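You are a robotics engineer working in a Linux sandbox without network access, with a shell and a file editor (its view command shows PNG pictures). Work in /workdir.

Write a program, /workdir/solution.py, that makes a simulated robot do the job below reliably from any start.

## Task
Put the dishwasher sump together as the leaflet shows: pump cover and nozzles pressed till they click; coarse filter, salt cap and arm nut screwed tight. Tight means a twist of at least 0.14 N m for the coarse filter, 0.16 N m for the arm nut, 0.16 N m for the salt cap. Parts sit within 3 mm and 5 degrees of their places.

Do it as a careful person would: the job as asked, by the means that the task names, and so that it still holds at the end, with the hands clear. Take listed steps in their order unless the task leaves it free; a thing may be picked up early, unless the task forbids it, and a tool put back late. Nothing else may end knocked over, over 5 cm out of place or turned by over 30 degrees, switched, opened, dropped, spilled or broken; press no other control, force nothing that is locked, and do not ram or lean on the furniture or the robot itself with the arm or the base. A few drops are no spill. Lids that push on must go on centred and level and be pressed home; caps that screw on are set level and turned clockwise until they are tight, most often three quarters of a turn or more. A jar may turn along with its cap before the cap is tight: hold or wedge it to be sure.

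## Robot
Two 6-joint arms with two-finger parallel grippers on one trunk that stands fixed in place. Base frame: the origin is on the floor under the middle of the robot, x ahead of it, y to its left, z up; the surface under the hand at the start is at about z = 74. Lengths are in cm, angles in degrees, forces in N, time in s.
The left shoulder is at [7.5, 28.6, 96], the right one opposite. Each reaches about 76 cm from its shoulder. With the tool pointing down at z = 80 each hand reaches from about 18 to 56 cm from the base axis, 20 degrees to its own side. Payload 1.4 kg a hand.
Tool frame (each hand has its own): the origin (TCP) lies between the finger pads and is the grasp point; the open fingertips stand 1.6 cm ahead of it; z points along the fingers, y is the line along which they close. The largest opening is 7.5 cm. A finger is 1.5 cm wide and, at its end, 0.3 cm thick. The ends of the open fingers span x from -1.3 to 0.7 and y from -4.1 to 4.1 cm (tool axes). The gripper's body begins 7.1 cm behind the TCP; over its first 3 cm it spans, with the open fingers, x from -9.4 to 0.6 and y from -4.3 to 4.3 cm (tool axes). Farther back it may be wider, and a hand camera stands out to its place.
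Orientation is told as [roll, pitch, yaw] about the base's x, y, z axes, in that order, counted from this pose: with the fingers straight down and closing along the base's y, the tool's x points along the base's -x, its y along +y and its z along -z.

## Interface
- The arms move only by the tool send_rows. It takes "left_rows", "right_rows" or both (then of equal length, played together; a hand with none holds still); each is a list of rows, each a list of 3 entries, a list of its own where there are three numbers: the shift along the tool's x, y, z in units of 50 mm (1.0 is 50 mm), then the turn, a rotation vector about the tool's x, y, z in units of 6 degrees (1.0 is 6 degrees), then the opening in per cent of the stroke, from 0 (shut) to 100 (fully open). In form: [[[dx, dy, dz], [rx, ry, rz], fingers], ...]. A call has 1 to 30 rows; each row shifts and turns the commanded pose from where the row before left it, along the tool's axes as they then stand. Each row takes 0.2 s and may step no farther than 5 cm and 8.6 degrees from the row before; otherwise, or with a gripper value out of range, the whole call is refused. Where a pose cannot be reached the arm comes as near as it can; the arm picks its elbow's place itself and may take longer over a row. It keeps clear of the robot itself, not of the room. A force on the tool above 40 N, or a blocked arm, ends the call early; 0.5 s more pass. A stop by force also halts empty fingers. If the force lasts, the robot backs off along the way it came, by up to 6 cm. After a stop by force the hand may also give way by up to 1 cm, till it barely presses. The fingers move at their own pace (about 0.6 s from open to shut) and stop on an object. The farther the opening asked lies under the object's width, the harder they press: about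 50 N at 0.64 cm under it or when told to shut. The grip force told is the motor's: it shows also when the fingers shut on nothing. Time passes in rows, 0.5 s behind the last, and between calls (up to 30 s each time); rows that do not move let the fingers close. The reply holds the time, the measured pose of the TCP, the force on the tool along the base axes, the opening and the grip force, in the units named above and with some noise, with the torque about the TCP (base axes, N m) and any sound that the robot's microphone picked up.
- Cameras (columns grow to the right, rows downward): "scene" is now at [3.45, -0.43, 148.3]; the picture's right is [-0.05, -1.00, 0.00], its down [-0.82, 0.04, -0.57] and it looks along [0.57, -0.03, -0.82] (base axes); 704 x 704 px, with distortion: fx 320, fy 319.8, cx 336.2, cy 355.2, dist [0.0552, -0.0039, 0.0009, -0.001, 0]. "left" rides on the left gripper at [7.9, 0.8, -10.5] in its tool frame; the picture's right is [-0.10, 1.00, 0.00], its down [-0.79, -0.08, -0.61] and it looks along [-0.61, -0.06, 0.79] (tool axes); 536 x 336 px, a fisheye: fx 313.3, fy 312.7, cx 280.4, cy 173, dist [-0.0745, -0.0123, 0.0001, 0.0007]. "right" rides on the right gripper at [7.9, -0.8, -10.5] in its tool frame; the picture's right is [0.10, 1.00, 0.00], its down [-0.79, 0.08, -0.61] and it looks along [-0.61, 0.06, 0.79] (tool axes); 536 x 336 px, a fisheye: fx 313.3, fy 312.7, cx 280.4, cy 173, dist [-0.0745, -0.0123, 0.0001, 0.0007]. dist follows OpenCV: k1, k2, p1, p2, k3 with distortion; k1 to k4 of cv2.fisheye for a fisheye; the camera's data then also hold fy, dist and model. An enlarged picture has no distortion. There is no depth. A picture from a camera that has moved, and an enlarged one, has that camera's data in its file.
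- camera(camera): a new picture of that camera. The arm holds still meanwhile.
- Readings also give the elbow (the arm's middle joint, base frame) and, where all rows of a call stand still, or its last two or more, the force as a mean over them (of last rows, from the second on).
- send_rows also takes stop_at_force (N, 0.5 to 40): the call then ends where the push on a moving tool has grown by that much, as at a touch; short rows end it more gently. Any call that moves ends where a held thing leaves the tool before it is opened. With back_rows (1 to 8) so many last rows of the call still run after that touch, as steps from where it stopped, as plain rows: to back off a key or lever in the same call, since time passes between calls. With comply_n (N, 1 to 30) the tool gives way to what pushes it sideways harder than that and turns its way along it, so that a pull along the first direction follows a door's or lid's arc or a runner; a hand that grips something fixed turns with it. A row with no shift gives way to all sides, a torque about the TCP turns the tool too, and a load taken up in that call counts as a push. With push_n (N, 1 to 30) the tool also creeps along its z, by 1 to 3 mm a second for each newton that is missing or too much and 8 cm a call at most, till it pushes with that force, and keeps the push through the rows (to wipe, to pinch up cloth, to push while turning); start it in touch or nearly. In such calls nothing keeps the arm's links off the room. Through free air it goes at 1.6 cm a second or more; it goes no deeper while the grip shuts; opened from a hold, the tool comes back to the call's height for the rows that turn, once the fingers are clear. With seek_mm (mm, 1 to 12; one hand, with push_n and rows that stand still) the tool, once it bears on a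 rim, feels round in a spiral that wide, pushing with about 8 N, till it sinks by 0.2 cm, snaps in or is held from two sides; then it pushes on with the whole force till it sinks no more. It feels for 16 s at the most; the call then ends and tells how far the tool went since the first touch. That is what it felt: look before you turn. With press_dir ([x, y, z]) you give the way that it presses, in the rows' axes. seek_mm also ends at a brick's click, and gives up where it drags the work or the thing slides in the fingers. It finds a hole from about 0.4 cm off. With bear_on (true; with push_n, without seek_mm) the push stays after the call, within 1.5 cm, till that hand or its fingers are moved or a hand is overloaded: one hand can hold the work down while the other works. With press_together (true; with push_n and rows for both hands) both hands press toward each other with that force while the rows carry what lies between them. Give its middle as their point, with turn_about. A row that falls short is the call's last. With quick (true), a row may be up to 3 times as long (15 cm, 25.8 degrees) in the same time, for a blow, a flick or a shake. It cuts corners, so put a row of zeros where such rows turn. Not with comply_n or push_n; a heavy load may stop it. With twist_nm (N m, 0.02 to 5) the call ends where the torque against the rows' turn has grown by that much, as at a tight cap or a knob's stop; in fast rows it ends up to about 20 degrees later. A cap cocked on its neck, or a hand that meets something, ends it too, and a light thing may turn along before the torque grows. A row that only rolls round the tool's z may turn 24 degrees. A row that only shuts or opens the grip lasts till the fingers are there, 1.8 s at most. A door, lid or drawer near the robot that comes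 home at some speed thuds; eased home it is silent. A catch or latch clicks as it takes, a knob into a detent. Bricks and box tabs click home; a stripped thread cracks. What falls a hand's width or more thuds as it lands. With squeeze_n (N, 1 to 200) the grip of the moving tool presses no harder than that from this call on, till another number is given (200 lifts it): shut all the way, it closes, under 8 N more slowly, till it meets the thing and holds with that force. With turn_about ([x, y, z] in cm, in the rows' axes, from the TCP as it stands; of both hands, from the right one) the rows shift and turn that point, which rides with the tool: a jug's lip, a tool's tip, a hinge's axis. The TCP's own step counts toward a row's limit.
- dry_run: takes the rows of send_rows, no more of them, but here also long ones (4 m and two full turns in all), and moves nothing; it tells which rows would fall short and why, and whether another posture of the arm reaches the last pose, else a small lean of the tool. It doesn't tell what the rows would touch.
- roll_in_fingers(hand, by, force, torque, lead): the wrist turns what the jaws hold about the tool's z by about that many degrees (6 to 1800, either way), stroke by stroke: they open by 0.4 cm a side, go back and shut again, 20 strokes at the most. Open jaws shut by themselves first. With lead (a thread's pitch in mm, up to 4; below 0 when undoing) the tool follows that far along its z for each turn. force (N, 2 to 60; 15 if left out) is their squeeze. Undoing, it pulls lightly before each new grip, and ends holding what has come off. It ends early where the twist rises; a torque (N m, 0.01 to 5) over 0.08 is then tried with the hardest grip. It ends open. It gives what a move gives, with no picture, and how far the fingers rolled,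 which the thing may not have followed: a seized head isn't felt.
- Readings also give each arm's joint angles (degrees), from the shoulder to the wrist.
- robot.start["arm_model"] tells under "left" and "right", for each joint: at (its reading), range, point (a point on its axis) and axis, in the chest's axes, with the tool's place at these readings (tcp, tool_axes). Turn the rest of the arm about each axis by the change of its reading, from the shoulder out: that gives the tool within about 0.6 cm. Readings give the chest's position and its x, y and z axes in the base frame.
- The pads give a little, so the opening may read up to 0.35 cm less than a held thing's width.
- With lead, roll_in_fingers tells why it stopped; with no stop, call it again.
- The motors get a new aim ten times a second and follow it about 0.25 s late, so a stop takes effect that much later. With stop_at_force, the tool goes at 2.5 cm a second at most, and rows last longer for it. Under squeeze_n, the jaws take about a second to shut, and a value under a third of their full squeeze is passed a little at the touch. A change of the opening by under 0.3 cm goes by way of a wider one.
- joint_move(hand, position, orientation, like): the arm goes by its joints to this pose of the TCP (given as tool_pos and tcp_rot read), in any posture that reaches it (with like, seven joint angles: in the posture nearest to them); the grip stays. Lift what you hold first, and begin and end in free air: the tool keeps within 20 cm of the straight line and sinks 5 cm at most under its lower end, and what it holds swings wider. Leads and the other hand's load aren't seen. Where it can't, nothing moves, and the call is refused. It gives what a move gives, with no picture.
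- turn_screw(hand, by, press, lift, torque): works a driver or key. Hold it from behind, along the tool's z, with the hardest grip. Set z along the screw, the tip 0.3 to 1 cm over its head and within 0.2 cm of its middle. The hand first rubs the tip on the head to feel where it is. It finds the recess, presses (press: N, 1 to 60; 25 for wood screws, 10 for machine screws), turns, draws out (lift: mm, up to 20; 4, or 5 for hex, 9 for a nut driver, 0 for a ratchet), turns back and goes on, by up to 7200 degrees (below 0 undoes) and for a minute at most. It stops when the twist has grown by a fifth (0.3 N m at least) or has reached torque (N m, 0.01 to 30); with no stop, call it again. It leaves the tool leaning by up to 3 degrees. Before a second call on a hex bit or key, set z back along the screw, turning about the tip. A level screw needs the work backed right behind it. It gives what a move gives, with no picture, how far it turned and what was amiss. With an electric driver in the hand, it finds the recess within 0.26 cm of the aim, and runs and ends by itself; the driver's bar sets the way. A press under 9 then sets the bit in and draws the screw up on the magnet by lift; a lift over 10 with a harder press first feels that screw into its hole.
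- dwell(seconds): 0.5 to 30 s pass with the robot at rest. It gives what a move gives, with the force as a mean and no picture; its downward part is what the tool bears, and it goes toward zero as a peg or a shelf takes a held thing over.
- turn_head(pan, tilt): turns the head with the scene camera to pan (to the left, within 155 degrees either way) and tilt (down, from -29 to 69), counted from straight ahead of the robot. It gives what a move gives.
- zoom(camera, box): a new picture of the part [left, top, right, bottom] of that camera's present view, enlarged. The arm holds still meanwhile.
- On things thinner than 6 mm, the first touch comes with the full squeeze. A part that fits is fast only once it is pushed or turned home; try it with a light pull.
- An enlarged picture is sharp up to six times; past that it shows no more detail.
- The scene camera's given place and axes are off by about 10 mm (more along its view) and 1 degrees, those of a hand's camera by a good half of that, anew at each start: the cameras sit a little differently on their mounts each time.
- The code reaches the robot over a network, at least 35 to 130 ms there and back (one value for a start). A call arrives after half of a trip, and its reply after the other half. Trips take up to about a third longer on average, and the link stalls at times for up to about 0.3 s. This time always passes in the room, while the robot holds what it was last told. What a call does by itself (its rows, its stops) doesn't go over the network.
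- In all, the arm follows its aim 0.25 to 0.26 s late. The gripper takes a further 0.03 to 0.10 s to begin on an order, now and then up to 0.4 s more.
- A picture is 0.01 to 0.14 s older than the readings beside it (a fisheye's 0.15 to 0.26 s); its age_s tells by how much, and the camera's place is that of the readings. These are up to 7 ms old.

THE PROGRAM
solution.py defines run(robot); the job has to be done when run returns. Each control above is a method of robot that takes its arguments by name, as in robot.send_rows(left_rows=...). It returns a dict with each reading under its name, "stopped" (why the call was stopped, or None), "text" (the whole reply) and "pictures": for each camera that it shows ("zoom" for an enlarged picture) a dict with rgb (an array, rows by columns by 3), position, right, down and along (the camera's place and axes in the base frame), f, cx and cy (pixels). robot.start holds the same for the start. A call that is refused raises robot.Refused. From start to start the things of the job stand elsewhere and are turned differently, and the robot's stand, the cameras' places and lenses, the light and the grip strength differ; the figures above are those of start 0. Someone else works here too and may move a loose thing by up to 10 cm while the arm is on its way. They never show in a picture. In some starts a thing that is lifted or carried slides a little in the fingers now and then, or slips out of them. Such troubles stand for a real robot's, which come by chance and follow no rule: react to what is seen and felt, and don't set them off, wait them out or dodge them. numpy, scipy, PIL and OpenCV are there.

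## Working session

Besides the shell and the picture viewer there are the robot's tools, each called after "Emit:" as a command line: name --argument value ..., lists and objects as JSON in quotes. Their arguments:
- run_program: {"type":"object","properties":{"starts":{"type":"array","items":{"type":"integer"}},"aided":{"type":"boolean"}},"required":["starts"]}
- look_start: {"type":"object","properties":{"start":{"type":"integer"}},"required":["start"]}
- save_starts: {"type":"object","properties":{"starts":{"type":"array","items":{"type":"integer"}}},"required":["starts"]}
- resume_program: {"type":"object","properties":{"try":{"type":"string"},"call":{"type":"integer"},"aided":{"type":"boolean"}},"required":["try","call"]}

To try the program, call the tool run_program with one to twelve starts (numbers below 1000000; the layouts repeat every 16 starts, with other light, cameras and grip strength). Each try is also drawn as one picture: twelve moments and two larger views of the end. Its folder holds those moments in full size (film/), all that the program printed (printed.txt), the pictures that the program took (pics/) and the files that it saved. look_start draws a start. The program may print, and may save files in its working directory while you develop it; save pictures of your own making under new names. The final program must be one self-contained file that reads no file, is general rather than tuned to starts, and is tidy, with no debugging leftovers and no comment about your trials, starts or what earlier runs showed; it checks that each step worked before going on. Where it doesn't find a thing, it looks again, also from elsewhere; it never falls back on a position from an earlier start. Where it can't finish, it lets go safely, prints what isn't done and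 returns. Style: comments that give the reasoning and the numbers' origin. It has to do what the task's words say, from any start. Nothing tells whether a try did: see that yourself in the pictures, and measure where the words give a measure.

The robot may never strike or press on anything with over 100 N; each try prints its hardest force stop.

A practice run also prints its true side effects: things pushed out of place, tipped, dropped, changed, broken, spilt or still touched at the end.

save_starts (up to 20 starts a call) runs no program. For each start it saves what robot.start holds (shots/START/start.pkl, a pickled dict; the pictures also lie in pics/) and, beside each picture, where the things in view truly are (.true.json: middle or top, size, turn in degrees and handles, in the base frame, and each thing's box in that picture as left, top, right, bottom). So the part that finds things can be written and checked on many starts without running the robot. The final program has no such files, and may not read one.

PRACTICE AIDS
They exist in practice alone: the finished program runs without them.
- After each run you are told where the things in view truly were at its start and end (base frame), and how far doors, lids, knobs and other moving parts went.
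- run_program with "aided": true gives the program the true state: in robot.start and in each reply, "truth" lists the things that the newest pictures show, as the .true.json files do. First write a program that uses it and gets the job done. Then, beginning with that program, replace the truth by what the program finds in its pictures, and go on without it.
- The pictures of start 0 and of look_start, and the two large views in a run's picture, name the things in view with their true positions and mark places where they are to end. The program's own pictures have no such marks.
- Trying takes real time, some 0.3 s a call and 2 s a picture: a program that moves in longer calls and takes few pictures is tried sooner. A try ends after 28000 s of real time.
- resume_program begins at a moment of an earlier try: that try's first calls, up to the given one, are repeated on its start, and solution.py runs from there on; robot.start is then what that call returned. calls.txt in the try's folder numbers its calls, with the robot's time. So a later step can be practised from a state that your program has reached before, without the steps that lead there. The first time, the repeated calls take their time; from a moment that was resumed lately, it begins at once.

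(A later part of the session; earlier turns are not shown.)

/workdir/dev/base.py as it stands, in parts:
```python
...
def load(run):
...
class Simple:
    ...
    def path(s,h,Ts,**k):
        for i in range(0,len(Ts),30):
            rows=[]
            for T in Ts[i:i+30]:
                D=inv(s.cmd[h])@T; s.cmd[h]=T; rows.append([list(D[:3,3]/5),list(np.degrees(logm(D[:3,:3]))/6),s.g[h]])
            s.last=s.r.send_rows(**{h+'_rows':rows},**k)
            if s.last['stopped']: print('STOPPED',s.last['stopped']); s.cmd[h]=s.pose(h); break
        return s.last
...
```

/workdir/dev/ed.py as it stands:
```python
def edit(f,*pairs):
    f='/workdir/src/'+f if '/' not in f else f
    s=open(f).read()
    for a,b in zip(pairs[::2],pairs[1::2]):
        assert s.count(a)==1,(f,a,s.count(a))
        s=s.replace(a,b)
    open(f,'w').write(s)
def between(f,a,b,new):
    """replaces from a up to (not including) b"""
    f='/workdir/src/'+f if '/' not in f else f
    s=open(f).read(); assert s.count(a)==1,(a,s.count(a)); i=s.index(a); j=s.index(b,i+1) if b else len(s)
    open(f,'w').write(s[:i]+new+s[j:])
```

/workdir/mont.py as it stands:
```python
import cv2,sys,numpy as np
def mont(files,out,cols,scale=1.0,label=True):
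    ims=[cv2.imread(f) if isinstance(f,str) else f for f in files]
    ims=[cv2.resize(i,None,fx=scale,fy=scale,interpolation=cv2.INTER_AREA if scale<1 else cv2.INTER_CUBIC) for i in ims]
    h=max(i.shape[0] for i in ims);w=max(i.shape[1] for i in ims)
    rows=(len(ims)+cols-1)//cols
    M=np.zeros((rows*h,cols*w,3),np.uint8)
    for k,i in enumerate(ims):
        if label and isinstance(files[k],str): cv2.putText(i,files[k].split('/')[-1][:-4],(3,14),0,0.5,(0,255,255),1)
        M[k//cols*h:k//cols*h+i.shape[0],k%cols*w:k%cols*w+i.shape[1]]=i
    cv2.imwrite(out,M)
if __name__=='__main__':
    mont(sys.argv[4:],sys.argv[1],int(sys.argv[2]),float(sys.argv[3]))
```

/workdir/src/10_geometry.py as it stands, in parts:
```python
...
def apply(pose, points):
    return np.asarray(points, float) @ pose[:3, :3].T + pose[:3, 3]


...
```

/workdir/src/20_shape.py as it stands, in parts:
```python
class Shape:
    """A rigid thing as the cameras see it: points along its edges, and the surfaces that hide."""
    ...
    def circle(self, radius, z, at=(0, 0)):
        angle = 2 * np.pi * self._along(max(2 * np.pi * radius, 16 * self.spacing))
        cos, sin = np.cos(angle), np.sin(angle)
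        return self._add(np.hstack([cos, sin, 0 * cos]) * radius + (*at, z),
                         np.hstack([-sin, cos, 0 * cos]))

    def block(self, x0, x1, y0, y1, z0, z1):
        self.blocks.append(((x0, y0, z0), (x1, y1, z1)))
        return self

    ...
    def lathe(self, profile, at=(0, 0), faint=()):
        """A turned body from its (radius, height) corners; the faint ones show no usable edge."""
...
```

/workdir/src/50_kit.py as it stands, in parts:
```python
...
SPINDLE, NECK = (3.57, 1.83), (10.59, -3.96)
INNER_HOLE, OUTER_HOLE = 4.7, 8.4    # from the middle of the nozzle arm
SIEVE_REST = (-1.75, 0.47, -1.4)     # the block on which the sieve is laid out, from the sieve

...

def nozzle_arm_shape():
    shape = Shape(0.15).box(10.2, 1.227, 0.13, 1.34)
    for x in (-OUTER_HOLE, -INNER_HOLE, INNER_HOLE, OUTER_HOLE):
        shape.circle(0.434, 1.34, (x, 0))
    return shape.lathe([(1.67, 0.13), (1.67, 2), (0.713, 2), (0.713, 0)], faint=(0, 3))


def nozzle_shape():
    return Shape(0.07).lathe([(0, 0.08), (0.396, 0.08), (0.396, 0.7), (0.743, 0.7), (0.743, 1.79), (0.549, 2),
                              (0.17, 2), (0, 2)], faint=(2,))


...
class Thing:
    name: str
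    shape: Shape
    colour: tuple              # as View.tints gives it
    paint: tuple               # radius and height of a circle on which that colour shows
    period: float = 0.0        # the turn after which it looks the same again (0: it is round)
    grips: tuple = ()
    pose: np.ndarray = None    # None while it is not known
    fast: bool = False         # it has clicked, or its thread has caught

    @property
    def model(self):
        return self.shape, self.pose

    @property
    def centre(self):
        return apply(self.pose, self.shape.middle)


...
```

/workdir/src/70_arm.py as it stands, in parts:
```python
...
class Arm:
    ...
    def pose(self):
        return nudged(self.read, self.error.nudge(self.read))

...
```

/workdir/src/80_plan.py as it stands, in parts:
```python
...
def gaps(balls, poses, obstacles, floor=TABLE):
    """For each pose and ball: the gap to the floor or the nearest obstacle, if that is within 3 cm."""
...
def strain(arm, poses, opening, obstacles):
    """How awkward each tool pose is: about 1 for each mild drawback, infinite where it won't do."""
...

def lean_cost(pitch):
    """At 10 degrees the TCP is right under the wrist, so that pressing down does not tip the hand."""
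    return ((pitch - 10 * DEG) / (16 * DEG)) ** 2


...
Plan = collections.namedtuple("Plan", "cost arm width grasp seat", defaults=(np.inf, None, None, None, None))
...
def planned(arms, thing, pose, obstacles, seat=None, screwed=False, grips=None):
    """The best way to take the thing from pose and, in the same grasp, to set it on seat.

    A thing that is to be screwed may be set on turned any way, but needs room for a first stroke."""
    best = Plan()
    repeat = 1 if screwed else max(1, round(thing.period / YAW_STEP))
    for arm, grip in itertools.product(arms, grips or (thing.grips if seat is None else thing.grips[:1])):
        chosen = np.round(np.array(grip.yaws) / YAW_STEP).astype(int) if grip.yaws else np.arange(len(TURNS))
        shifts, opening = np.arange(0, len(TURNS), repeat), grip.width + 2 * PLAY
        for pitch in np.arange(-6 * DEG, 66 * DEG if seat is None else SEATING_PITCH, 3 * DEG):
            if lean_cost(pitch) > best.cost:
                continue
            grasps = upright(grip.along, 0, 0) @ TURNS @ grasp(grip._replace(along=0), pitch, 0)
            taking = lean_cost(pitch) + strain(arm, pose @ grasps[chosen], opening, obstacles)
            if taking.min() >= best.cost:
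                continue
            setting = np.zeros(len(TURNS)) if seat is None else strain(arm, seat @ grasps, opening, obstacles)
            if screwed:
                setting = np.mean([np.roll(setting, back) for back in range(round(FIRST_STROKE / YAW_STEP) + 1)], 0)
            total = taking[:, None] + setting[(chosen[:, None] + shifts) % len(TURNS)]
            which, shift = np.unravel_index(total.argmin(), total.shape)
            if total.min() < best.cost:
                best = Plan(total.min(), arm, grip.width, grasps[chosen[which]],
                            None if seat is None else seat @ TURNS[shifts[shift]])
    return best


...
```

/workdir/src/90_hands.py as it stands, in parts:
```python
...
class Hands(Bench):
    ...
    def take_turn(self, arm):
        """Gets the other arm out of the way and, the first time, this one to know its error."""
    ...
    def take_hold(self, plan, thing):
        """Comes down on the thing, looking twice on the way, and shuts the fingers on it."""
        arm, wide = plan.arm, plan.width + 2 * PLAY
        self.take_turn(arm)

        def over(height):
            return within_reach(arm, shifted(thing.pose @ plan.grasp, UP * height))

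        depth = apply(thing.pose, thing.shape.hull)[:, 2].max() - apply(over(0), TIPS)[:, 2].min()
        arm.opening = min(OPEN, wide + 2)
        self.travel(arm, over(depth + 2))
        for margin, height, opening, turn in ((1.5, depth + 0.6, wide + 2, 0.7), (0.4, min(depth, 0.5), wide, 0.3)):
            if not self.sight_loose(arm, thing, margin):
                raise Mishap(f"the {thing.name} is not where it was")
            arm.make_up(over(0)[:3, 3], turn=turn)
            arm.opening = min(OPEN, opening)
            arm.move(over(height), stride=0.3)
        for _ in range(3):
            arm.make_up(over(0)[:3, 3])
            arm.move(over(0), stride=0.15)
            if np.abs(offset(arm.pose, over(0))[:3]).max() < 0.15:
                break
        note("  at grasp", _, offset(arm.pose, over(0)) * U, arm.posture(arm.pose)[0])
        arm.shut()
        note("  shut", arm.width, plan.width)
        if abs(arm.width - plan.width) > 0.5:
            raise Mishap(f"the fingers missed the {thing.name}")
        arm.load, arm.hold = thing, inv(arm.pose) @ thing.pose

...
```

```bash
cd /workdir && ls runs/017_start12/fit_07[6-9]*.jpg runs/017_start12/fit_08[01]*.jpg; cat dev/cal2.py dev/cal.py
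```

```text
runs/017_start12/fit_0762_201_sump.jpg
runs/017_start12/fit_0762_202_sump.jpg
runs/017_start12/fit_0762_203_nozzlearm.jpg
runs/017_start12/fit_0767_204_greennozzle1.jpg
runs/017_start12/fit_0769_205_greennozzle1.jpg
runs/017_start12/fit_0774_206_greennozzle1.jpg
runs/017_start12/fit_0776_207_greennozzle1.jpg
runs/017_start12/fit_0777_208_sump.jpg
runs/017_start12/fit_0777_209_sump.jpg
runs/017_start12/fit_0778_210_nozzlearm.jpg
runs/017_start12/fit_0778_211_nozzlearm.jpg
runs/017_start12/fit_0781_212_greennozzle1.jpg
runs/017_start12/fit_0782_213_sump.jpg
runs/017_start12/fit_0782_214_sump.jpg
runs/017_start12/fit_0783_215_nozzlearm.jpg
runs/017_start12/fit_0783_216_nozzlearm.jpg
runs/017_start12/fit_0795_217_greennozzle1.jpg
runs/017_start12/fit_0796_218_sump.jpg
runs/017_start12/fit_0796_219_sump.jpg
runs/017_start12/fit_0797_220_nozzlearm.jpg
runs/017_start12/fit_0797_221_nozzlearm.jpg
runs/017_start12/fit_0809_222_sump.jpg
runs/017_start12/fit_0809_223_sump.jpg
runs/017_start12/fit_0809_224_greennozzle1.jpg
runs/017_start12/fit_0812_225_sump.jpg
runs/017_start12/fit_0812_226_sump.jpg
runs/017_start12/fit_0812_227_greennozzle1.jpg
runs/017_start12/fit_0815_228_sump.jpg
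runs/017_start12/fit_0815_229_sump.jpg
runs/017_start12/fit_0815_230_nozzlearm.jpg
runs/017_start12/fit_0817_231_nozzlearm.jpg
runs/017_start12/fit_0819_232_nozzlearm.jpg
"""cal2.py name 'expr with ~literals' runglob [maxviews] [least]"""
from cal import *
name,expr=sys.argv[1],sys.argv[2]
P={l:float(l) for l in re.findall(r'~(\d+\.?\d*)',expr)}
code=compile(re.sub(r'~(\d+\.?\d*)',r'_P["\1"]',expr),'e','eval')
lathe = lambda spacing, profile, *faint: Shape(spacing).lathe(profile, faint=faint)
b=lambda P: eval(code,dict(globals(),_P=P))
V=gather(name,sys.argv[3],int(sys.argv[4]) if len(sys.argv)>4 else 30,float(sys.argv[5]) if len(sys.argv)>5 else .5)
for rnd in range(3):
    S=b(P); q=[]
    for v in V:
        pr=doubt(.1,.1,.7,4); d=unit(v.pose[:3,3]); pr[:3,:3]+=.1*np.outer(d,d)
        v.pose=v.pose0; f=fitted([v],[(S,np.eye(4))],np.eye(4),pr,v.others); v.pose=inv(f.pose)@v.pose; v._maps={}; q.append(f.quality)
    V=[v for v,x in zip(V,q) if x>.8*np.median(q)]
    bundle(V,b,P,iters=(3,3,2,2,1.5,1.5,1,1,.7,.7) if rnd==0 else (1.5,1,1,.7,.7,.5,.5))
S=b(P)
print(re.sub(r'~(\d+\.?\d*)',lambda m:'%.3f'%P[m[1]],expr))
mont([draw(v,v.edges([(S,np.eye(4))],v.others)[0]) for v in V[::max(1,len(V)//6)][:6]],'tmp/m_%s.png'%name.split()[0],3)
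"""cal.py name 'lit lit ...' runglob [maxviews]: calibrates literals of the kit source on saved views"""
from lib import *
import re
def builder(name,lits):
    src=open('/workdir/src/50_kit.py').read()
    src=re.sub(r'(?<![\w.])\d+\.?\d*(?![\w.])',lambda m:'_P["%s"]'%m[0] if m[0] in lits else m[0],re.sub(r'""".*?"""','',src,flags=re.S))
    code=compile(src,'kit','exec')
    def b(P):
        g=dict(globals(),_P=P); exec(code,g); return g['make_kit']()[name].shape
    return b
def bundle(views,build,P,iters=(3,3,2,2,1.5,1.5,1,1,.7,.7),sig=0.2):
    keys=list(P); P0=dict(P)
    for w in iters:
        S=build(P); Ss=[build({**P,k:P[k]+1e-6}) for k in keys]
        H=np.eye(len(keys))/sig**2; b=-np.array([P[k]-P0[k] for k in keys])/sig**2; back=[];res=[];Q=[]
        for v in views:
            eye=v.pose[:3,3]; A,T=S.edges(eye); vis=v.edges([(S,np.eye(4))],v.others)[0]
            keep=np.isin(A@[1,1.2345,1.7321],vis@[1,1.2345,1.7321]) if len(vis) else np.zeros(len(A),bool)
            keep=np.isin((A@[1,1.2345,1.7321]).round(9),(vis@[1,1.2345,1.7321]).round(9))
            if keep.sum()<10: continue
            u,n=v.outline(A[keep],T[keep]); J=normal_motion(v,A[keep],n,np.zeros(3))
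            D=np.array([((s.edges(eye)[0][keep]-A[keep])*J[:,:3]).sum(1)/1e-6 for s in Ss]).T
            ww=w*max(1,v.f/norm(eye)/35)
            pl,st=v.crossings(u,n,int(3*ww)+2); pull=st**2*np.exp(-.5*(pl/ww)**2); pull/=(pull.sum(1)+.15)[:,None]*ww*ww
            W=pull.sum(1); r=(pull*pl).sum(1); v.q=(np.minimum(st/.5,1)*np.exp(-.5*pl**2)).max(1).mean(); Q.append(v.q)
            Hc=J.T@(J*W[:,None])+np.diag([10,10,10,3000,3000,3000]); Hx=J.T@(D*W[:,None]); bc=J.T@r
            H+=D.T@(D*W[:,None])-Hx.T@np.linalg.solve(Hc,Hx); b+=D.T@r-Hx.T@np.linalg.solve(Hc,bc); back.append((v,Hc,Hx,bc)); res.append(np.sqrt((pull*pl**2).sum()/W.sum()))
        d=np.linalg.solve(H,b)
        for k,x in zip(keys,d): P[k]+=x
        for v,Hc,Hx,bc in back: v.pose=inv(nudged(np.eye(4),np.linalg.solve(Hc,bc-Hx@d)))@v.pose
    print('n',len(views),'rms %.2f q %.2f'%(np.mean(res),np.mean(Q)),' '.join(f'{k}->{P[k]:.3f}({s:.3f})' for k,s in zip(keys,np.sqrt(np.diag(inv(H))))))
    print('range ratio %.4f'%np.mean([norm(v.pose[:3,3])/norm(v.pose0[:3,3]) for v in views]))
def gather(name,runs,most,least=.55):
    kit=make_kit(); D=[d for r in sorted(sum((glob.glob('/workdir/runs/'+g) for g in runs.split()),[])) for d in fits(r) if d['name'].startswith(name.rstrip(' 12')) and d['fit'][1]>least]
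    D=[D[i] for i in np.unique(np.linspace(0,len(D)-1,most).astype(int))]; V=[]
    for d in D:
        v=viewof(d); B=inv(d['fit'][0]); v.pose=v.pose0=B@v.pose; v.others=[(kit[n].shape,B@p) for n,p in d['others'].items() if n in kit]; V.append(v)
    return V
if __name__=='__main__':
    name,lits=sys.argv[1],sys.argv[2].split(); P={l.split('=')[0]:float(l.split('=')[-1]) for l in lits}
    V=gather(name,sys.argv[3],int(sys.argv[4]) if len(sys.argv)>4 else 30); b=builder(name,P)
    for rnd in range(2):
        S=b(P)
        if name!='sump':
          for v in V: B=inv(fitted([v],[(S,np.eye(4))],np.eye(4),doubt(.1,.1,1.5,4),v.others).pose); v.pose=B@v.pose; v._maps={}
        bundle(V,b,P)
    S=b(P)
    mont([draw(v,v.edges([(S,np.eye(4))],v.others)[0]) for v in V[::max(1,len(V)//6)][:6]],'tmp/m.png',3)
```

```bash
cd /workdir && python mont.py tmp/a.png 3 0.7 runs/017_start12/fit_0783_215* runs/017_start12/fit_0783_216* runs/017_start12/fit_0797_221* runs/017_start12/fit_0815_230* runs/017_start12/fit_0778_211* runs/017_start12/fit_0809_224* && ls runs/017_start2/ | grep -v fit_ | grep -v ck_; python - <<'E'
import sys; sys.path.insert(0,'dev')
from base import *
for r in ('017_start2','017_start5','017_start12'):
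    L=load('runs/'+r); last=None
    for n,name,k,rep in L:
        for t in rep.get('truth',[]):
            if t['name']=='nozzle arm' and t['centre'][2]>83 and t['centre'][2]<85.2:
                s=(t['centre'],t['foot_top_z'],t['tilt'],t['yaw'])
                if s!=last: print(r,n,s); last=s
E
```

```text
calls.txt
film
film.png
fits.pkl
log.pkl
notes.txt
pics
printed.txt
solution.py
017_start2 480 ([50.8, -10.8, 85.0], [84.0, 86.0], 1, -90.0)
017_start2 481 ([50.8, -10.8, 85.0], [83.9, 86.0], 1, -90.0)
017_start2 482 ([50.8, -10.8, 84.9], [83.8, 85.9], 1, -90.0)
017_start2 483 ([50.8, -10.8, 84.8], [83.8, 85.8], 1, -90.0)
017_start2 484 ([50.8, -10.8, 84.8], [83.8, 85.8], 0, -90.0)
017_start2 704 ([50.8, -10.8, 84.8], [83.8, 85.8], 0, -91.0)
017_start2 705 ([50.8, -10.8, 84.8], [83.4, 86.3], 2, -89.0)
017_start2 706 ([50.8, -10.8, 84.8], [83.3, 86.4], 3, -89.0)
017_start2 707 ([50.8, -10.8, 84.8], [83.3, 86.4], 3, -90.0)
017_start2 708 ([50.8, -10.8, 84.8], [83.2, 86.4], 3, -90.0)
017_start2 709 ([50.8, -10.8, 84.8], [83.4, 86.3], 3, -89.0)
017_start2 710 ([50.8, -10.8, 84.8], [83.4, 86.3], 3, -90.0)
017_start2 711 ([50.8, -10.8, 84.8], [83.8, 85.8], 0, -90.0)
017_start2 741 ([50.8, -10.8, 84.8], [83.4, 86.2], 2, -89.0)
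017_start2 742 ([50.8, -10.8, 84.8], [83.3, 86.4], 3, -90.0)
017_start2 744 ([50.8, -10.8, 84.8], [83.2, 86.4], 3, -91.0)
017_start2 745 ([50.8, -10.8, 84.8], [83.4, 86.3], 3, -91.0)
017_start2 746 ([50.8, -10.8, 84.8], [83.4, 86.2], 2, -94.0)
017_start2 747 ([50.8, -10.8, 84.8], [83.8, 85.8], 0, -94.0)
017_start2 760 ([50.8, -10.8, 84.8], [83.7, 85.9], 1, -90.0)
017_start2 763 ([50.8, -10.8, 84.8], [83.8, 85.8], 0, -90.0)
017_start2 791 ([50.8, -10.8, 84.8], [83.3, 86.4], 3, -90.0)
017_start2 792 ([50.8, -10.8, 84.8], [83.2, 86.5], 4, -90.0)
017_start2 793 ([50.8, -10.8, 84.9], [83.1, 86.6], 4, -90.0)
017_start2 794 ([50.8, -10.8, 84.9], [83.0, 86.7], 5, -90.0)
017_start2 796 ([50.8, -10.8, 84.9], [82.9, 86.8], 5, -89.0)
017_start2 797 ([50.8, -10.8, 84.9], [82.8, 86.9], 6, -88.0)
017_start2 798 ([50.8, -10.8, 84.8], [83.8, 85.8], 0, -89.0)
017_start2 805 ([50.8, -10.8, 84.8], [83.4, 86.3], 3, -89.0)
017_start2 806 ([50.8, -10.8, 84.8], [83.2, 86.5], 4, -89.0)
017_start2 807 ([50.8, -10.8, 84.8], [83.1, 86.6], 4, -89.0)
017_start2 809 ([50.8, -10.8, 84.8], [83.3, 86.4], 3, -88.0)
017_start2 810 ([50.8, -10.8, 84.9], [83.3, 86.4], 3, -88.0)
017_start2 811 ([50.8, -10.8, 84.8], [83.8, 85.8], 0, -90.0)
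017_start2 840 ([50.8, -10.8, 84.8], [83.4, 86.3], 3, -90.0)
017_start2 841 ([50.8, -10.8, 84.8], [83.2, 86.5], 3, -89.0)
017_start2 842 ([50.8, -10.8, 84.9], [83.2, 86.5], 4, -89.0)
017_start2 843 ([50.8, -10.8, 84.8], [83.1, 86.6], 4, -90.0)
017_start2 844 ([50.8, -10.8, 84.8], [83.3, 86.4], 3, -90.0)
017_start2 845 ([50.8, -10.8, 84.8], [83.4, 86.3], 3, -91.0)
017_start2 846 ([50.8, -10.8, 84.8], [83.8, 85.8], 0, -90.0)
017_start5 534 ([50.8, -10.8, 84.9], [83.8, 86.0], 1, -90.0)
017_start5 536 ([50.8, -10.8, 84.8], [83.8, 85.8], 0, -90.0)
017_start5 767 ([50.8, -10.8, 84.8], [83.3, 86.4], 3, -90.0)
017_start5 768 ([50.8, -10.8, 84.8], [83.3, 86.4], 3, -89.0)
017_start5 770 ([50.8, -10.8, 84.8], [83.2, 86.5], 3, -89.0)
017_start5 771 ([50.8, -10.8, 84.8], [83.2, 86.5], 3, -88.0)
017_start5 772 ([50.8, -10.8, 84.8], [83.4, 86.3], 3, -88.0)
017_start5 773 ([50.8, -10.8, 84.8], [83.4, 86.3], 2, -88.0)
017_start5 774 ([50.8, -10.8, 84.8], [83.8, 85.8], 0, -88.0)
017_start5 803 ([50.8, -10.8, 84.8], [83.4, 86.2], 2, -89.0)
017_start5 804 ([50.8, -10.8, 84.8], [83.3, 86.4], 3, -89.0)
017_start5 805 ([50.8, -10.8, 84.8], [83.3, 86.4], 3, -88.0)
017_start5 806 ([50.8, -10.8, 84.8], [83.2, 86.4], 3, -88.0)
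017_start5 807 ([50.8, -10.8, 84.8], [83.4, 86.2], 2, -88.0)
017_start5 808 ([50.8, -10.8, 84.8], [83.5, 86.1], 2, -90.0)
017_start5 809 ([50.8, -10.8, 84.8], [83.8, 85.8], 0, -89.0)
017_start5 838 ([50.8, -10.8, 84.8], [83.3, 86.4], 3, -80.0)
017_start5 839 ([50.8, -10.8, 84.9], [83.2, 86.5], 4, -80.0)
017_start5 840 ([50.8, -10.8, 84.9], [83.1, 86.6], 4, -80.0)
017_start5 841 ([50.8, -10.8, 84.8], [83.0, 86.7], 5, -80.0)
017_start5 842 ([50.8, -10.8, 84.9], [83.0, 86.7], 5, -80.0)
017_start5 843 ([50.8, -10.8, 84.9], [82.9, 86.8], 5, -79.0)
017_start5 844 ([50.8, -10.8, 84.9], [82.8, 86.9], 6, -78.0)
017_start5 845 ([50.8, -10.8, 84.8], [83.8, 85.8], 0, -80.0)
017_start5 852 ([50.8, -10.8, 84.8], [83.5, 86.2], 2, -79.0)
017_start5 853 ([50.8, -10.8, 84.9], [83.2, 86.5], 4, -80.0)
017_start5 854 ([50.8, -10.8, 84.8], [83.1, 86.6], 4, -80.0)
017_start5 856 ([50.8, -10.8, 84.9], [83.3, 86.4], 3, -80.0)
017_start5 858 ([50.8, -10.8, 84.8], [83.8, 85.8], 0, -82.0)
017_start5 871 ([50.8, -10.8, 84.8], [83.4, 86.3], 2, -82.0)
017_start5 872 ([50.8, -10.8, 84.8], [83.5, 86.2], 2, -82.0)
017_start5 873 ([50.8, -10.8, 84.8], [83.4, 86.2], 2, -82.0)
017_start5 874 ([50.8, -10.8, 84.8], [83.8, 85.8], 0, -83.0)
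017_start5 887 ([50.8, -10.8, 84.8], [83.6, 86.1], 1, -83.0)
017_start5 888 ([50.8, -10.8, 84.8], [83.5, 86.2], 2, -83.0)
017_start5 891 ([50.8, -10.8, 84.8], [83.8, 85.8], 0, -83.0)
017_start5 904 ([50.8, -10.8, 84.8], [83.5, 86.1], 2, -83.0)
017_start5 905 ([50.8, -10.8, 84.8], [83.6, 86.1], 1, -83.0)
017_start5 907 ([50.8, -10.8, 84.8], [83.8, 85.8], 0, -83.0)
017_start5 919 ([50.8, -10.8, 84.8], [83.7, 85.9], 0, -83.0)
017_start5 920 ([50.8, -10.8, 84.8], [83.6, 86.0], 1, -83.0)
017_start5 921 ([50.8, -10.8, 84.8], [83.7, 86.0], 1, -83.0)
017_start5 922 ([50.8, -10.8, 84.8], [83.7, 85.9], 1, -84.0)
017_start5 923 ([50.8, -10.8, 84.8], [83.8, 85.8], 0, -84.0)
017_start5 937 ([50.8, -10.8, 84.8], [83.7, 85.9], 0, -84.0)
017_start5 938 ([50.8, -10.8, 84.8], [83.8, 85.8], 0, -84.0)
017_start12 563 ([50.8, -10.8, 84.8], [83.8, 85.8], 0, -90.0)
017_start12 564 ([50.8, -10.8, 84.8], [83.8, 85.9], 0, -90.0)
017_start12 565 ([50.8, -10.8, 84.8], [83.8, 85.8], 0, -90.0)
017_start12 786 ([50.8, -10.8, 84.8], [83.4, 86.3], 2, -98.0)
017_start12 787 ([50.8, -10.8, 84.8], [83.2, 86.5], 3, -98.0)
017_start12 788 ([50.8, -10.8, 84.8], [83.2, 86.5], 4, -98.0)
017_start12 789 ([50.8, -10.8, 84.8], [83.1, 86.6], 4, -98.0)
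017_start12 790 ([50.8, -10.8, 84.8], [83.1, 86.6], 4, -97.0)
017_start12 791 ([50.8, -10.8, 84.8], [83.0, 86.6], 4, -96.0)
017_start12 792 ([50.8, -10.8, 84.8], [83.0, 86.7], 5, -95.0)
017_start12 793 ([50.8, -10.8, 84.8], [83.8, 85.8], 0, -96.0)
017_start12 801 ([50.8, -10.8, 84.8], [83.5, 86.1], 2, -96.0)
017_start12 802 ([50.8, -10.8, 84.8], [83.3, 86.3], 3, -99.0)
017_start12 803 ([50.8, -10.8, 84.8], [83.2, 86.5], 4, -99.0)
017_start12 805 ([50.8, -10.8, 84.8], [83.3, 86.4], 3, -99.0)
017_start12 806 ([50.8, -10.8, 84.8], [83.3, 86.4], 3, -101.0)
017_start12 807 ([50.8, -10.8, 84.8], [83.8, 85.8], 0, -101.0)
017_start12 825 ([50.8, -10.8, 84.9], [83.9, 85.9], 1, -90.0)
017_start12 826 ([50.8, -10.8, 84.8], [83.8, 85.8], 1, -90.0)
017_start12 827 ([50.8, -10.8, 84.8], [83.8, 85.8], 1, -91.0)
017_start12 828 ([50.8, -10.8, 84.8], [83.8, 85.8], 0, -91.0)
017_start12 856 ([50.8, -10.8, 84.8], [83.5, 86.2], 2, -90.0)
017_start12 857 ([50.8, -10.8, 84.8], [83.3, 86.4], 3, -90.0)
017_start12 859 ([50.8, -10.8, 84.8], [83.2, 86.4], 3, -90.0)
017_start12 860 ([50.8, -10.8, 84.8], [83.3, 86.3], 3, -90.0)
017_start12 861 ([50.8, -10.8, 84.8], [83.5, 86.2], 2, -95.0)
017_start12 862 ([50.8, -10.8, 84.8], [83.8, 85.8], 0, -93.0)
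017_start12 874 ([50.8, -10.8, 84.8], [83.5, 86.2], 2, -93.0)
017_start12 877 ([50.8, -10.8, 84.8], [83.7, 85.9], 1, -95.0)
017_start12 878 ([50.8, -10.8, 84.8], [83.8, 85.8], 0, -95.0)
017_start12 891 ([50.8, -10.8, 84.8], [83.6, 86.0], 1, -93.0)
017_start12 892 ([50.8, -10.8, 84.8], [83.6, 86.1], 1, -93.0)
017_start12 893 ([50.8, -10.8, 84.8], [83.6, 86.1], 1, -97.0)
017_start12 894 ([50.8, -10.8, 84.8], [83.8, 85.8], 0, -97.0)
017_start12 908 ([50.8, -10.8, 84.8], [83.6, 86.0], 1, -97.0)
017_start12 910 ([50.8, -10.8, 84.8], [83.8, 85.8], 0, -97.0)
017_start12 924 ([50.8, -10.8, 84.8], [83.7, 85.9], 1, -95.0)
017_start12 925 ([50.8, -10.8, 84.8], [83.7, 85.9], 0, -95.0)
017_start12 926 ([50.8, -10.8, 84.8], [83.8, 85.8], 0, -96.0)
017_start12 939 ([50.8, -10.8, 84.8], [83.4, 86.3], 3, -97.0)
017_start12 940 ([50.8, -10.8, 84.8], [83.5, 86.2], 2, -96.0)
017_start12 942 ([50.8, -10.8, 84.8], [83.6, 86.0], 1, -99.0)
017_start12 943 ([50.8, -10.8, 84.8], [83.8, 85.8], 0, -98.0)
```

View /workdir/tmp/a.png

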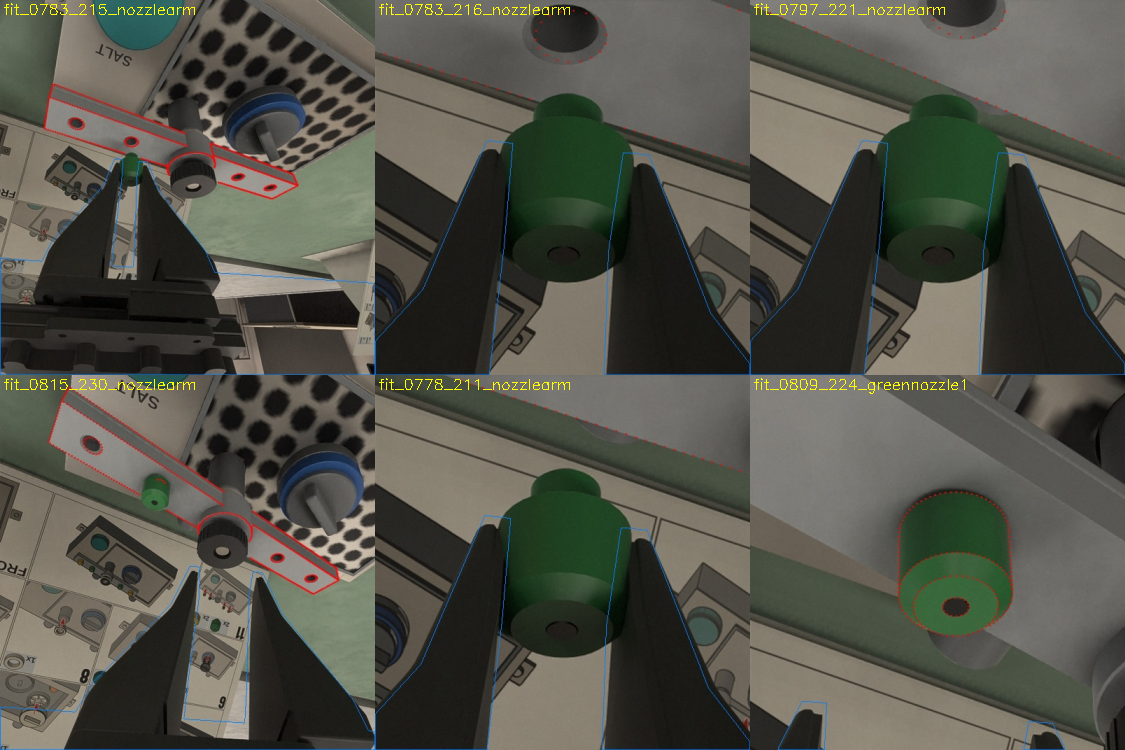

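```bash
cd /workdir && python dev/cal2.py "nozzle arm" "Shape(0.15).box(~10.2, ~1.227, ~0.13, ~1.34).circle(~0.434,~1.34,(~4.7,0)).circle(~0.434,~1.34,(-~4.7,0)).circle(~0.434,~1.34,(~8.4,0)).circle(~0.434,~1.34,(-~8.4,0)).lathe([(~1.67, ~0.13), (~1.67, 2), (~0.713, 2), (~0.713, 0)], faint=(0, 3))" "017*" 50 .7
```

```text
n 48 rms 0.57 q 0.86 10.2->10.168(0.029) 1.227->1.239(0.004) 0.13->0.116(0.006) 1.34->1.336(0.003) 0.434->0.407(0.002) 4.7->4.764(0.014) 8.4->8.411(0.024) 1.67->1.676(0.005) 0.713->0.711(0.004)
range ratio 0.9981
n 48 rms 0.36 q 0.88 10.2->10.160(0.029) 1.227->1.234(0.004) 0.13->0.112(0.006) 1.34->1.343(0.002) 0.434->0.420(0.002) 4.7->4.742(0.014) 8.4->8.384(0.024) 1.67->1.681(0.005) 0.713->0.708(0.003)
range ratio 0.9976
n 48 rms 0.38 q 0.87 10.2->10.155(0.029) 1.227->1.233(0.004) 0.13->0.113(0.006) 1.34->1.344(0.002) 0.434->0.427(0.002) 4.7->4.742(0.014) 8.4->8.385(0.024) 1.67->1.680(0.005) 0.713->0.708(0.003)
range ratio 0.9985
Shape(0.15).box(10.155, 1.233, 0.113, 1.344).circle(0.427,1.344,(4.742,0)).circle(0.427,1.344,(-4.742,0)).circle(0.427,1.344,(8.385,0)).circle(0.427,1.344,(-8.385,0)).lathe([(1.680, 0.113), (1.680, 2), (0.708, 2), (0.708, 0)], faint=(0, 3))
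```

```bash
cd /workdir && python dev/cal2.py "nozzle arm" "functools.reduce(lambda s,x: s.circle(~0.58,~1.34,(x,0)).circle(~0.45,~1.2,(x,0)), (-~8.39,-~4.74,~4.74,~8.39), Shape(0.15).box(~10.16, ~1.23, ~0.11, ~1.34,solid=False).block(-10.16,10.16,-1.23,1.23,.11,1.1)).lathe([(~1.68, ~0.11), (~1.68, 2), (~0.71, 2), (~0.71, 0)], faint=(0, 3))" "017*" 60 .7
```

```text
n 53 rms 0.51 q 0.87 0.58->0.420(0.002) 1.34->1.344(0.002) 0.45->0.390(0.001) 1.2->1.260(0.003) 8.39->8.442(0.023) 4.74->4.769(0.013) 10.16->10.140(0.028) 1.23->1.238(0.003) 0.11->0.132(0.006) 1.68->1.674(0.005) 0.71->0.711(0.003)
range ratio 0.9978
n 53 rms 0.33 q 0.88 0.58->0.458(0.001) 1.34->1.354(0.002) 0.45->0.388(0.001) 1.2->1.262(0.003) 8.39->8.441(0.023) 4.74->4.770(0.013) 10.16->10.134(0.028) 1.23->1.235(0.003) 0.11->0.131(0.005) 1.68->1.678(0.005) 0.71->0.708(0.003)
range ratio 0.9980
n 53 rms 0.32 q 0.88 0.58->0.472(0.002) 1.34->1.354(0.002) 0.45->0.387(0.001) 1.2->1.260(0.003) 8.39->8.447(0.023) 4.74->4.770(0.013) 10.16->10.139(0.028) 1.23->1.235(0.003) 0.11->0.128(0.005) 1.68->1.678(0.005) 0.71->0.707(0.003)
range ratio 0.9977
functools.reduce(lambda s,x: s.circle(0.472,1.354,(x,0)).circle(0.387,1.260,(x,0)), (-8.447,-4.770,4.770,8.447), Shape(0.15).box(10.139, 1.235, 0.128, 1.354,solid=False).block(-10.16,10.16,-1.23,1.23,.11,1.1)).lathe([(1.678, 0.128), (1.678, 2), (0.707, 2), (0.707, 0)], faint=(0, 3))
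```

```bash
cd /workdir && python dev/cal2.py "nozzle arm" "functools.reduce(lambda s,x: s.circle(~0.5,~1.354,(x,0)).circle(~0.39,~1.26,(x,0)), (-~8.45,-~4.77,~4.77,~8.45), Shape(0.12).box(~10.14, ~1.235, ~0.128, ~1.354,solid=False).block(-10.16,10.16,-1.23,1.23,.11,1.1)).lathe([(~1.68, ~0.128), (~1.68, 2), (~0.71, 2), (~0.71, 0)], faint=(0, 3))" "017*" 80 .7
```

```text
n 75 rms 0.60 q 0.84 0.5->0.414(0.001) 1.354->1.344(0.002) 0.39->0.391(0.001) 1.26->1.262(0.002) 8.45->8.433(0.020) 4.77->4.764(0.011) 10.14->10.132(0.023) 1.235->1.236(0.003) 0.128->0.129(0.005) 1.68->1.672(0.004) 0.71->0.710(0.003)
range ratio 0.9959
n 71 rms 0.36 q 0.87 0.5->0.450(0.001) 1.354->1.352(0.002) 0.39->0.388(0.001) 1.26->1.262(0.002) 8.45->8.429(0.020) 4.77->4.763(0.011) 10.14->10.122(0.024) 1.235->1.233(0.003) 0.128->0.127(0.005) 1.68->1.676(0.004) 0.71->0.706(0.002)
range ratio 0.9964
n 70 rms 0.33 q 0.88 0.5->0.472(0.001) 1.354->1.353(0.002) 0.39->0.388(0.001) 1.26->1.259(0.002) 8.45->8.444(0.020) 4.77->4.769(0.011) 10.14->10.135(0.024) 1.235->1.233(0.003) 0.128->0.123(0.005) 1.68->1.678(0.004) 0.71->0.706(0.002)
range ratio 0.9957
functools.reduce(lambda s,x: s.circle(0.472,1.353,(x,0)).circle(0.388,1.259,(x,0)), (-8.444,-4.769,4.769,8.444), Shape(0.12).box(10.135, 1.233, 0.123, 1.353,solid=False).block(-10.16,10.16,-1.23,1.23,.11,1.1)).lathe([(1.678, 0.123), (1.678, 2), (0.706, 2), (0.706, 0)], faint=(0, 3))
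```

```bash
cd /workdir && cat tmp/p.py && python - <<'E'
import sys; sys.path.insert(0,'dev')
from ed import *
edit('50_kit.py','INNER_HOLE, OUTER_HOLE = 4.7, 8.4    #','INNER_HOLE, OUTER_HOLE = 4.77, 8.44    #',
 'SIEVE_REST = (-1.75, 0.47, -1.4)     #','SIEVE_REST = (-1.75, 0.47, -1.4)       #',
 '''    fast: bool = False         # it has clicked, or its thread has caught
''','''    fast: bool = False         # it has clicked, or its thread has caught
    tried: tuple = ()          # the tool's axes in the grasps that have not got it seated
''')
between('50_kit.py','def nozzle_arm_shape','def nozzle_shape','''def nozzle_arm_shape():
    shape = Shape(0.15).box(10.15, 1.233, 0.125, 1.353, solid=False).block(-10.15, 10.15, -1.23, 1.23, 0.125, 1.25)
    for x in (-OUTER_HOLE, -INNER_HOLE, INNER_HOLE, OUTER_HOLE):
        shape.circle(0.388, 1.26, (x, 0))    # the foot of the hole's chamfer
    return shape.lathe([(1.678, 0.125), (1.678, 2), (0.707, 2), (0.707, 0)], faint=(0, 3))


''')
edit('80_plan.py','''def lean_cost(pitch):''','''def blindness(arm, poses, top, obstacles):
    """The cost of other things hiding a part's top from the camera, 2.5 cm above each tool pose."""
    eyes = (poses @ arm.mount)[:, :3, 3] + 2.5 * UP
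    targets = top + np.array([-1, 0, 1])[:, None, None] * poses[:, :3, 1]
    points = targets + np.linspace(0.1, 1, 14)[:, None, None, None] * (eyes - targets)
    gap = gaps(np.pad(points.reshape(-1, 3), ((0, 0), (0, 1))), [np.eye(4)], obstacles)
    return 8 * (gap.reshape(points.shape[:-1]).min(0) < 0.6).sum(0)


def lean_cost(pitch):''',
'''    best = Plan()
''','''    best, top = Plan(), np.r_[apply(pose, thing.shape.middle)[:2], apply(pose, thing.shape.hull)[:, 2].max()]
''',
'''            taking = lean_cost(pitch) + strain(arm, pose @ grasps[chosen], opening, obstacles)
            if taking.min() >= best.cost:
                continue
''','''            poses = pose @ grasps[chosen]
            taking = lean_cost(pitch) + strain(arm, poses, opening, obstacles)
            if taking.min() >= best.cost:
                continue
            taking += blindness(arm, poses, top, obstacles)
            for axes in thing.tried:    # what went wrong is tried again some 20 degrees differently
                taking += 2 * np.exp(-((poses[:, :3, :3] - axes) ** 2).sum((1, 2)) / 0.15)
''')
edit('90_hands.py','''        self.take_turn(arm)

        def over''','''        self.take_turn(arm)
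        thing.tried += ((thing.pose @ plan.grasp)[:3, :3],)

        def over''')
E
```

```text
import sys; sys.path.insert(0,'/workdir/dev')
from lib import *
import lib
lib._F[0]=open('/dev/null','w')
def layout(i):
    R=type('R',(),dict(start=pickle.load(open(f'/workdir/shots/{i}/start.pkl','rb')))); J=Job(R); seen={}
    for f in glob.glob(f'/workdir/shots/{i}/pics/*.true.json'):
        d=json.load(open(f)); d=d if isinstance(d,list) else d.get('things',d)
        for t in d: seen[t['name'],tuple(t['centre'])]=t
    for t in seen.values():
        for k in J.things.values():
            if k.name.rstrip(' 12')==t['name'] and k.pose is None:
                k.pose=upright(*t['centre'][:2],t['foot_top_z'][0],t['yaw']*DEG)@upright(*((.5,-.5,0) if k.name=='flat sieve' else (0,0,0))); break
    J.sump.pose=upright(48.98,-7.23,74,-np.pi/2)
    if i<12:
        P=pickle.load(open(f'/workdir/tmp/lay{i}.pkl','rb'))
        for n,k in J.things.items():
            if n in P and (k.pose is None or 'nozzle ' in n): k.pose=J.sump.pose@inv(P['sump'])@P[n]
    return J
if __name__=='__main__':
  for i in map(int,sys.argv[1:]):
    J=layout(i); t=time.time(); o=[]
    for s in STEPS:
        k=J.things[s.part]; tag=s.part.split()[-1][:3] if s.mate=='sump' and 'filter' not in s.part else s.part[:3]
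        if k.pose is None: o.append(tag+':?')
        else:
          for r in range(4):
            try: p,w,place=J.next_move(k,shifted(J.seat_of(s),UP*s.thread),s.thread>0)
            except Mishap as e: o.append(tag+':NONE'); break
            o.append(f"{tag}:{'' if place is None else 'F' if w is k else 'B('+w.name+')'}{p.arm.side[0]}{p.cost:.0f}/{np.arccos(-p.grasp[2,2])/DEG:.0f}")
            if place is None: break
            w.pose=place
        k.pose=J.seat_of(s); J.loose.remove(k)
        if s.thread and i<2: o.append(str(np.round(np.array(stroke_for(p.arm,k,k.grips[1 if k.period else 0],J.models(k)))/DEG)))
    print(i,*o,round(time.time()-t,1),flush=True)
    if i==0:
        bar=J.things['nozzle arm']; P=bar.pose
        for y in (-80,-40,-20,-5,5,20,40):
            p=planned(J.arms.values(),bar,P@upright(0,0,0,y*DEG),J.models(bar),grips=[Grip(2.45,.4,RIB_SIDES,s*6.55) for s in(-1,1)]); print(y,round(p.cost,1),p.arm and p.arm.side,end='; ')
```

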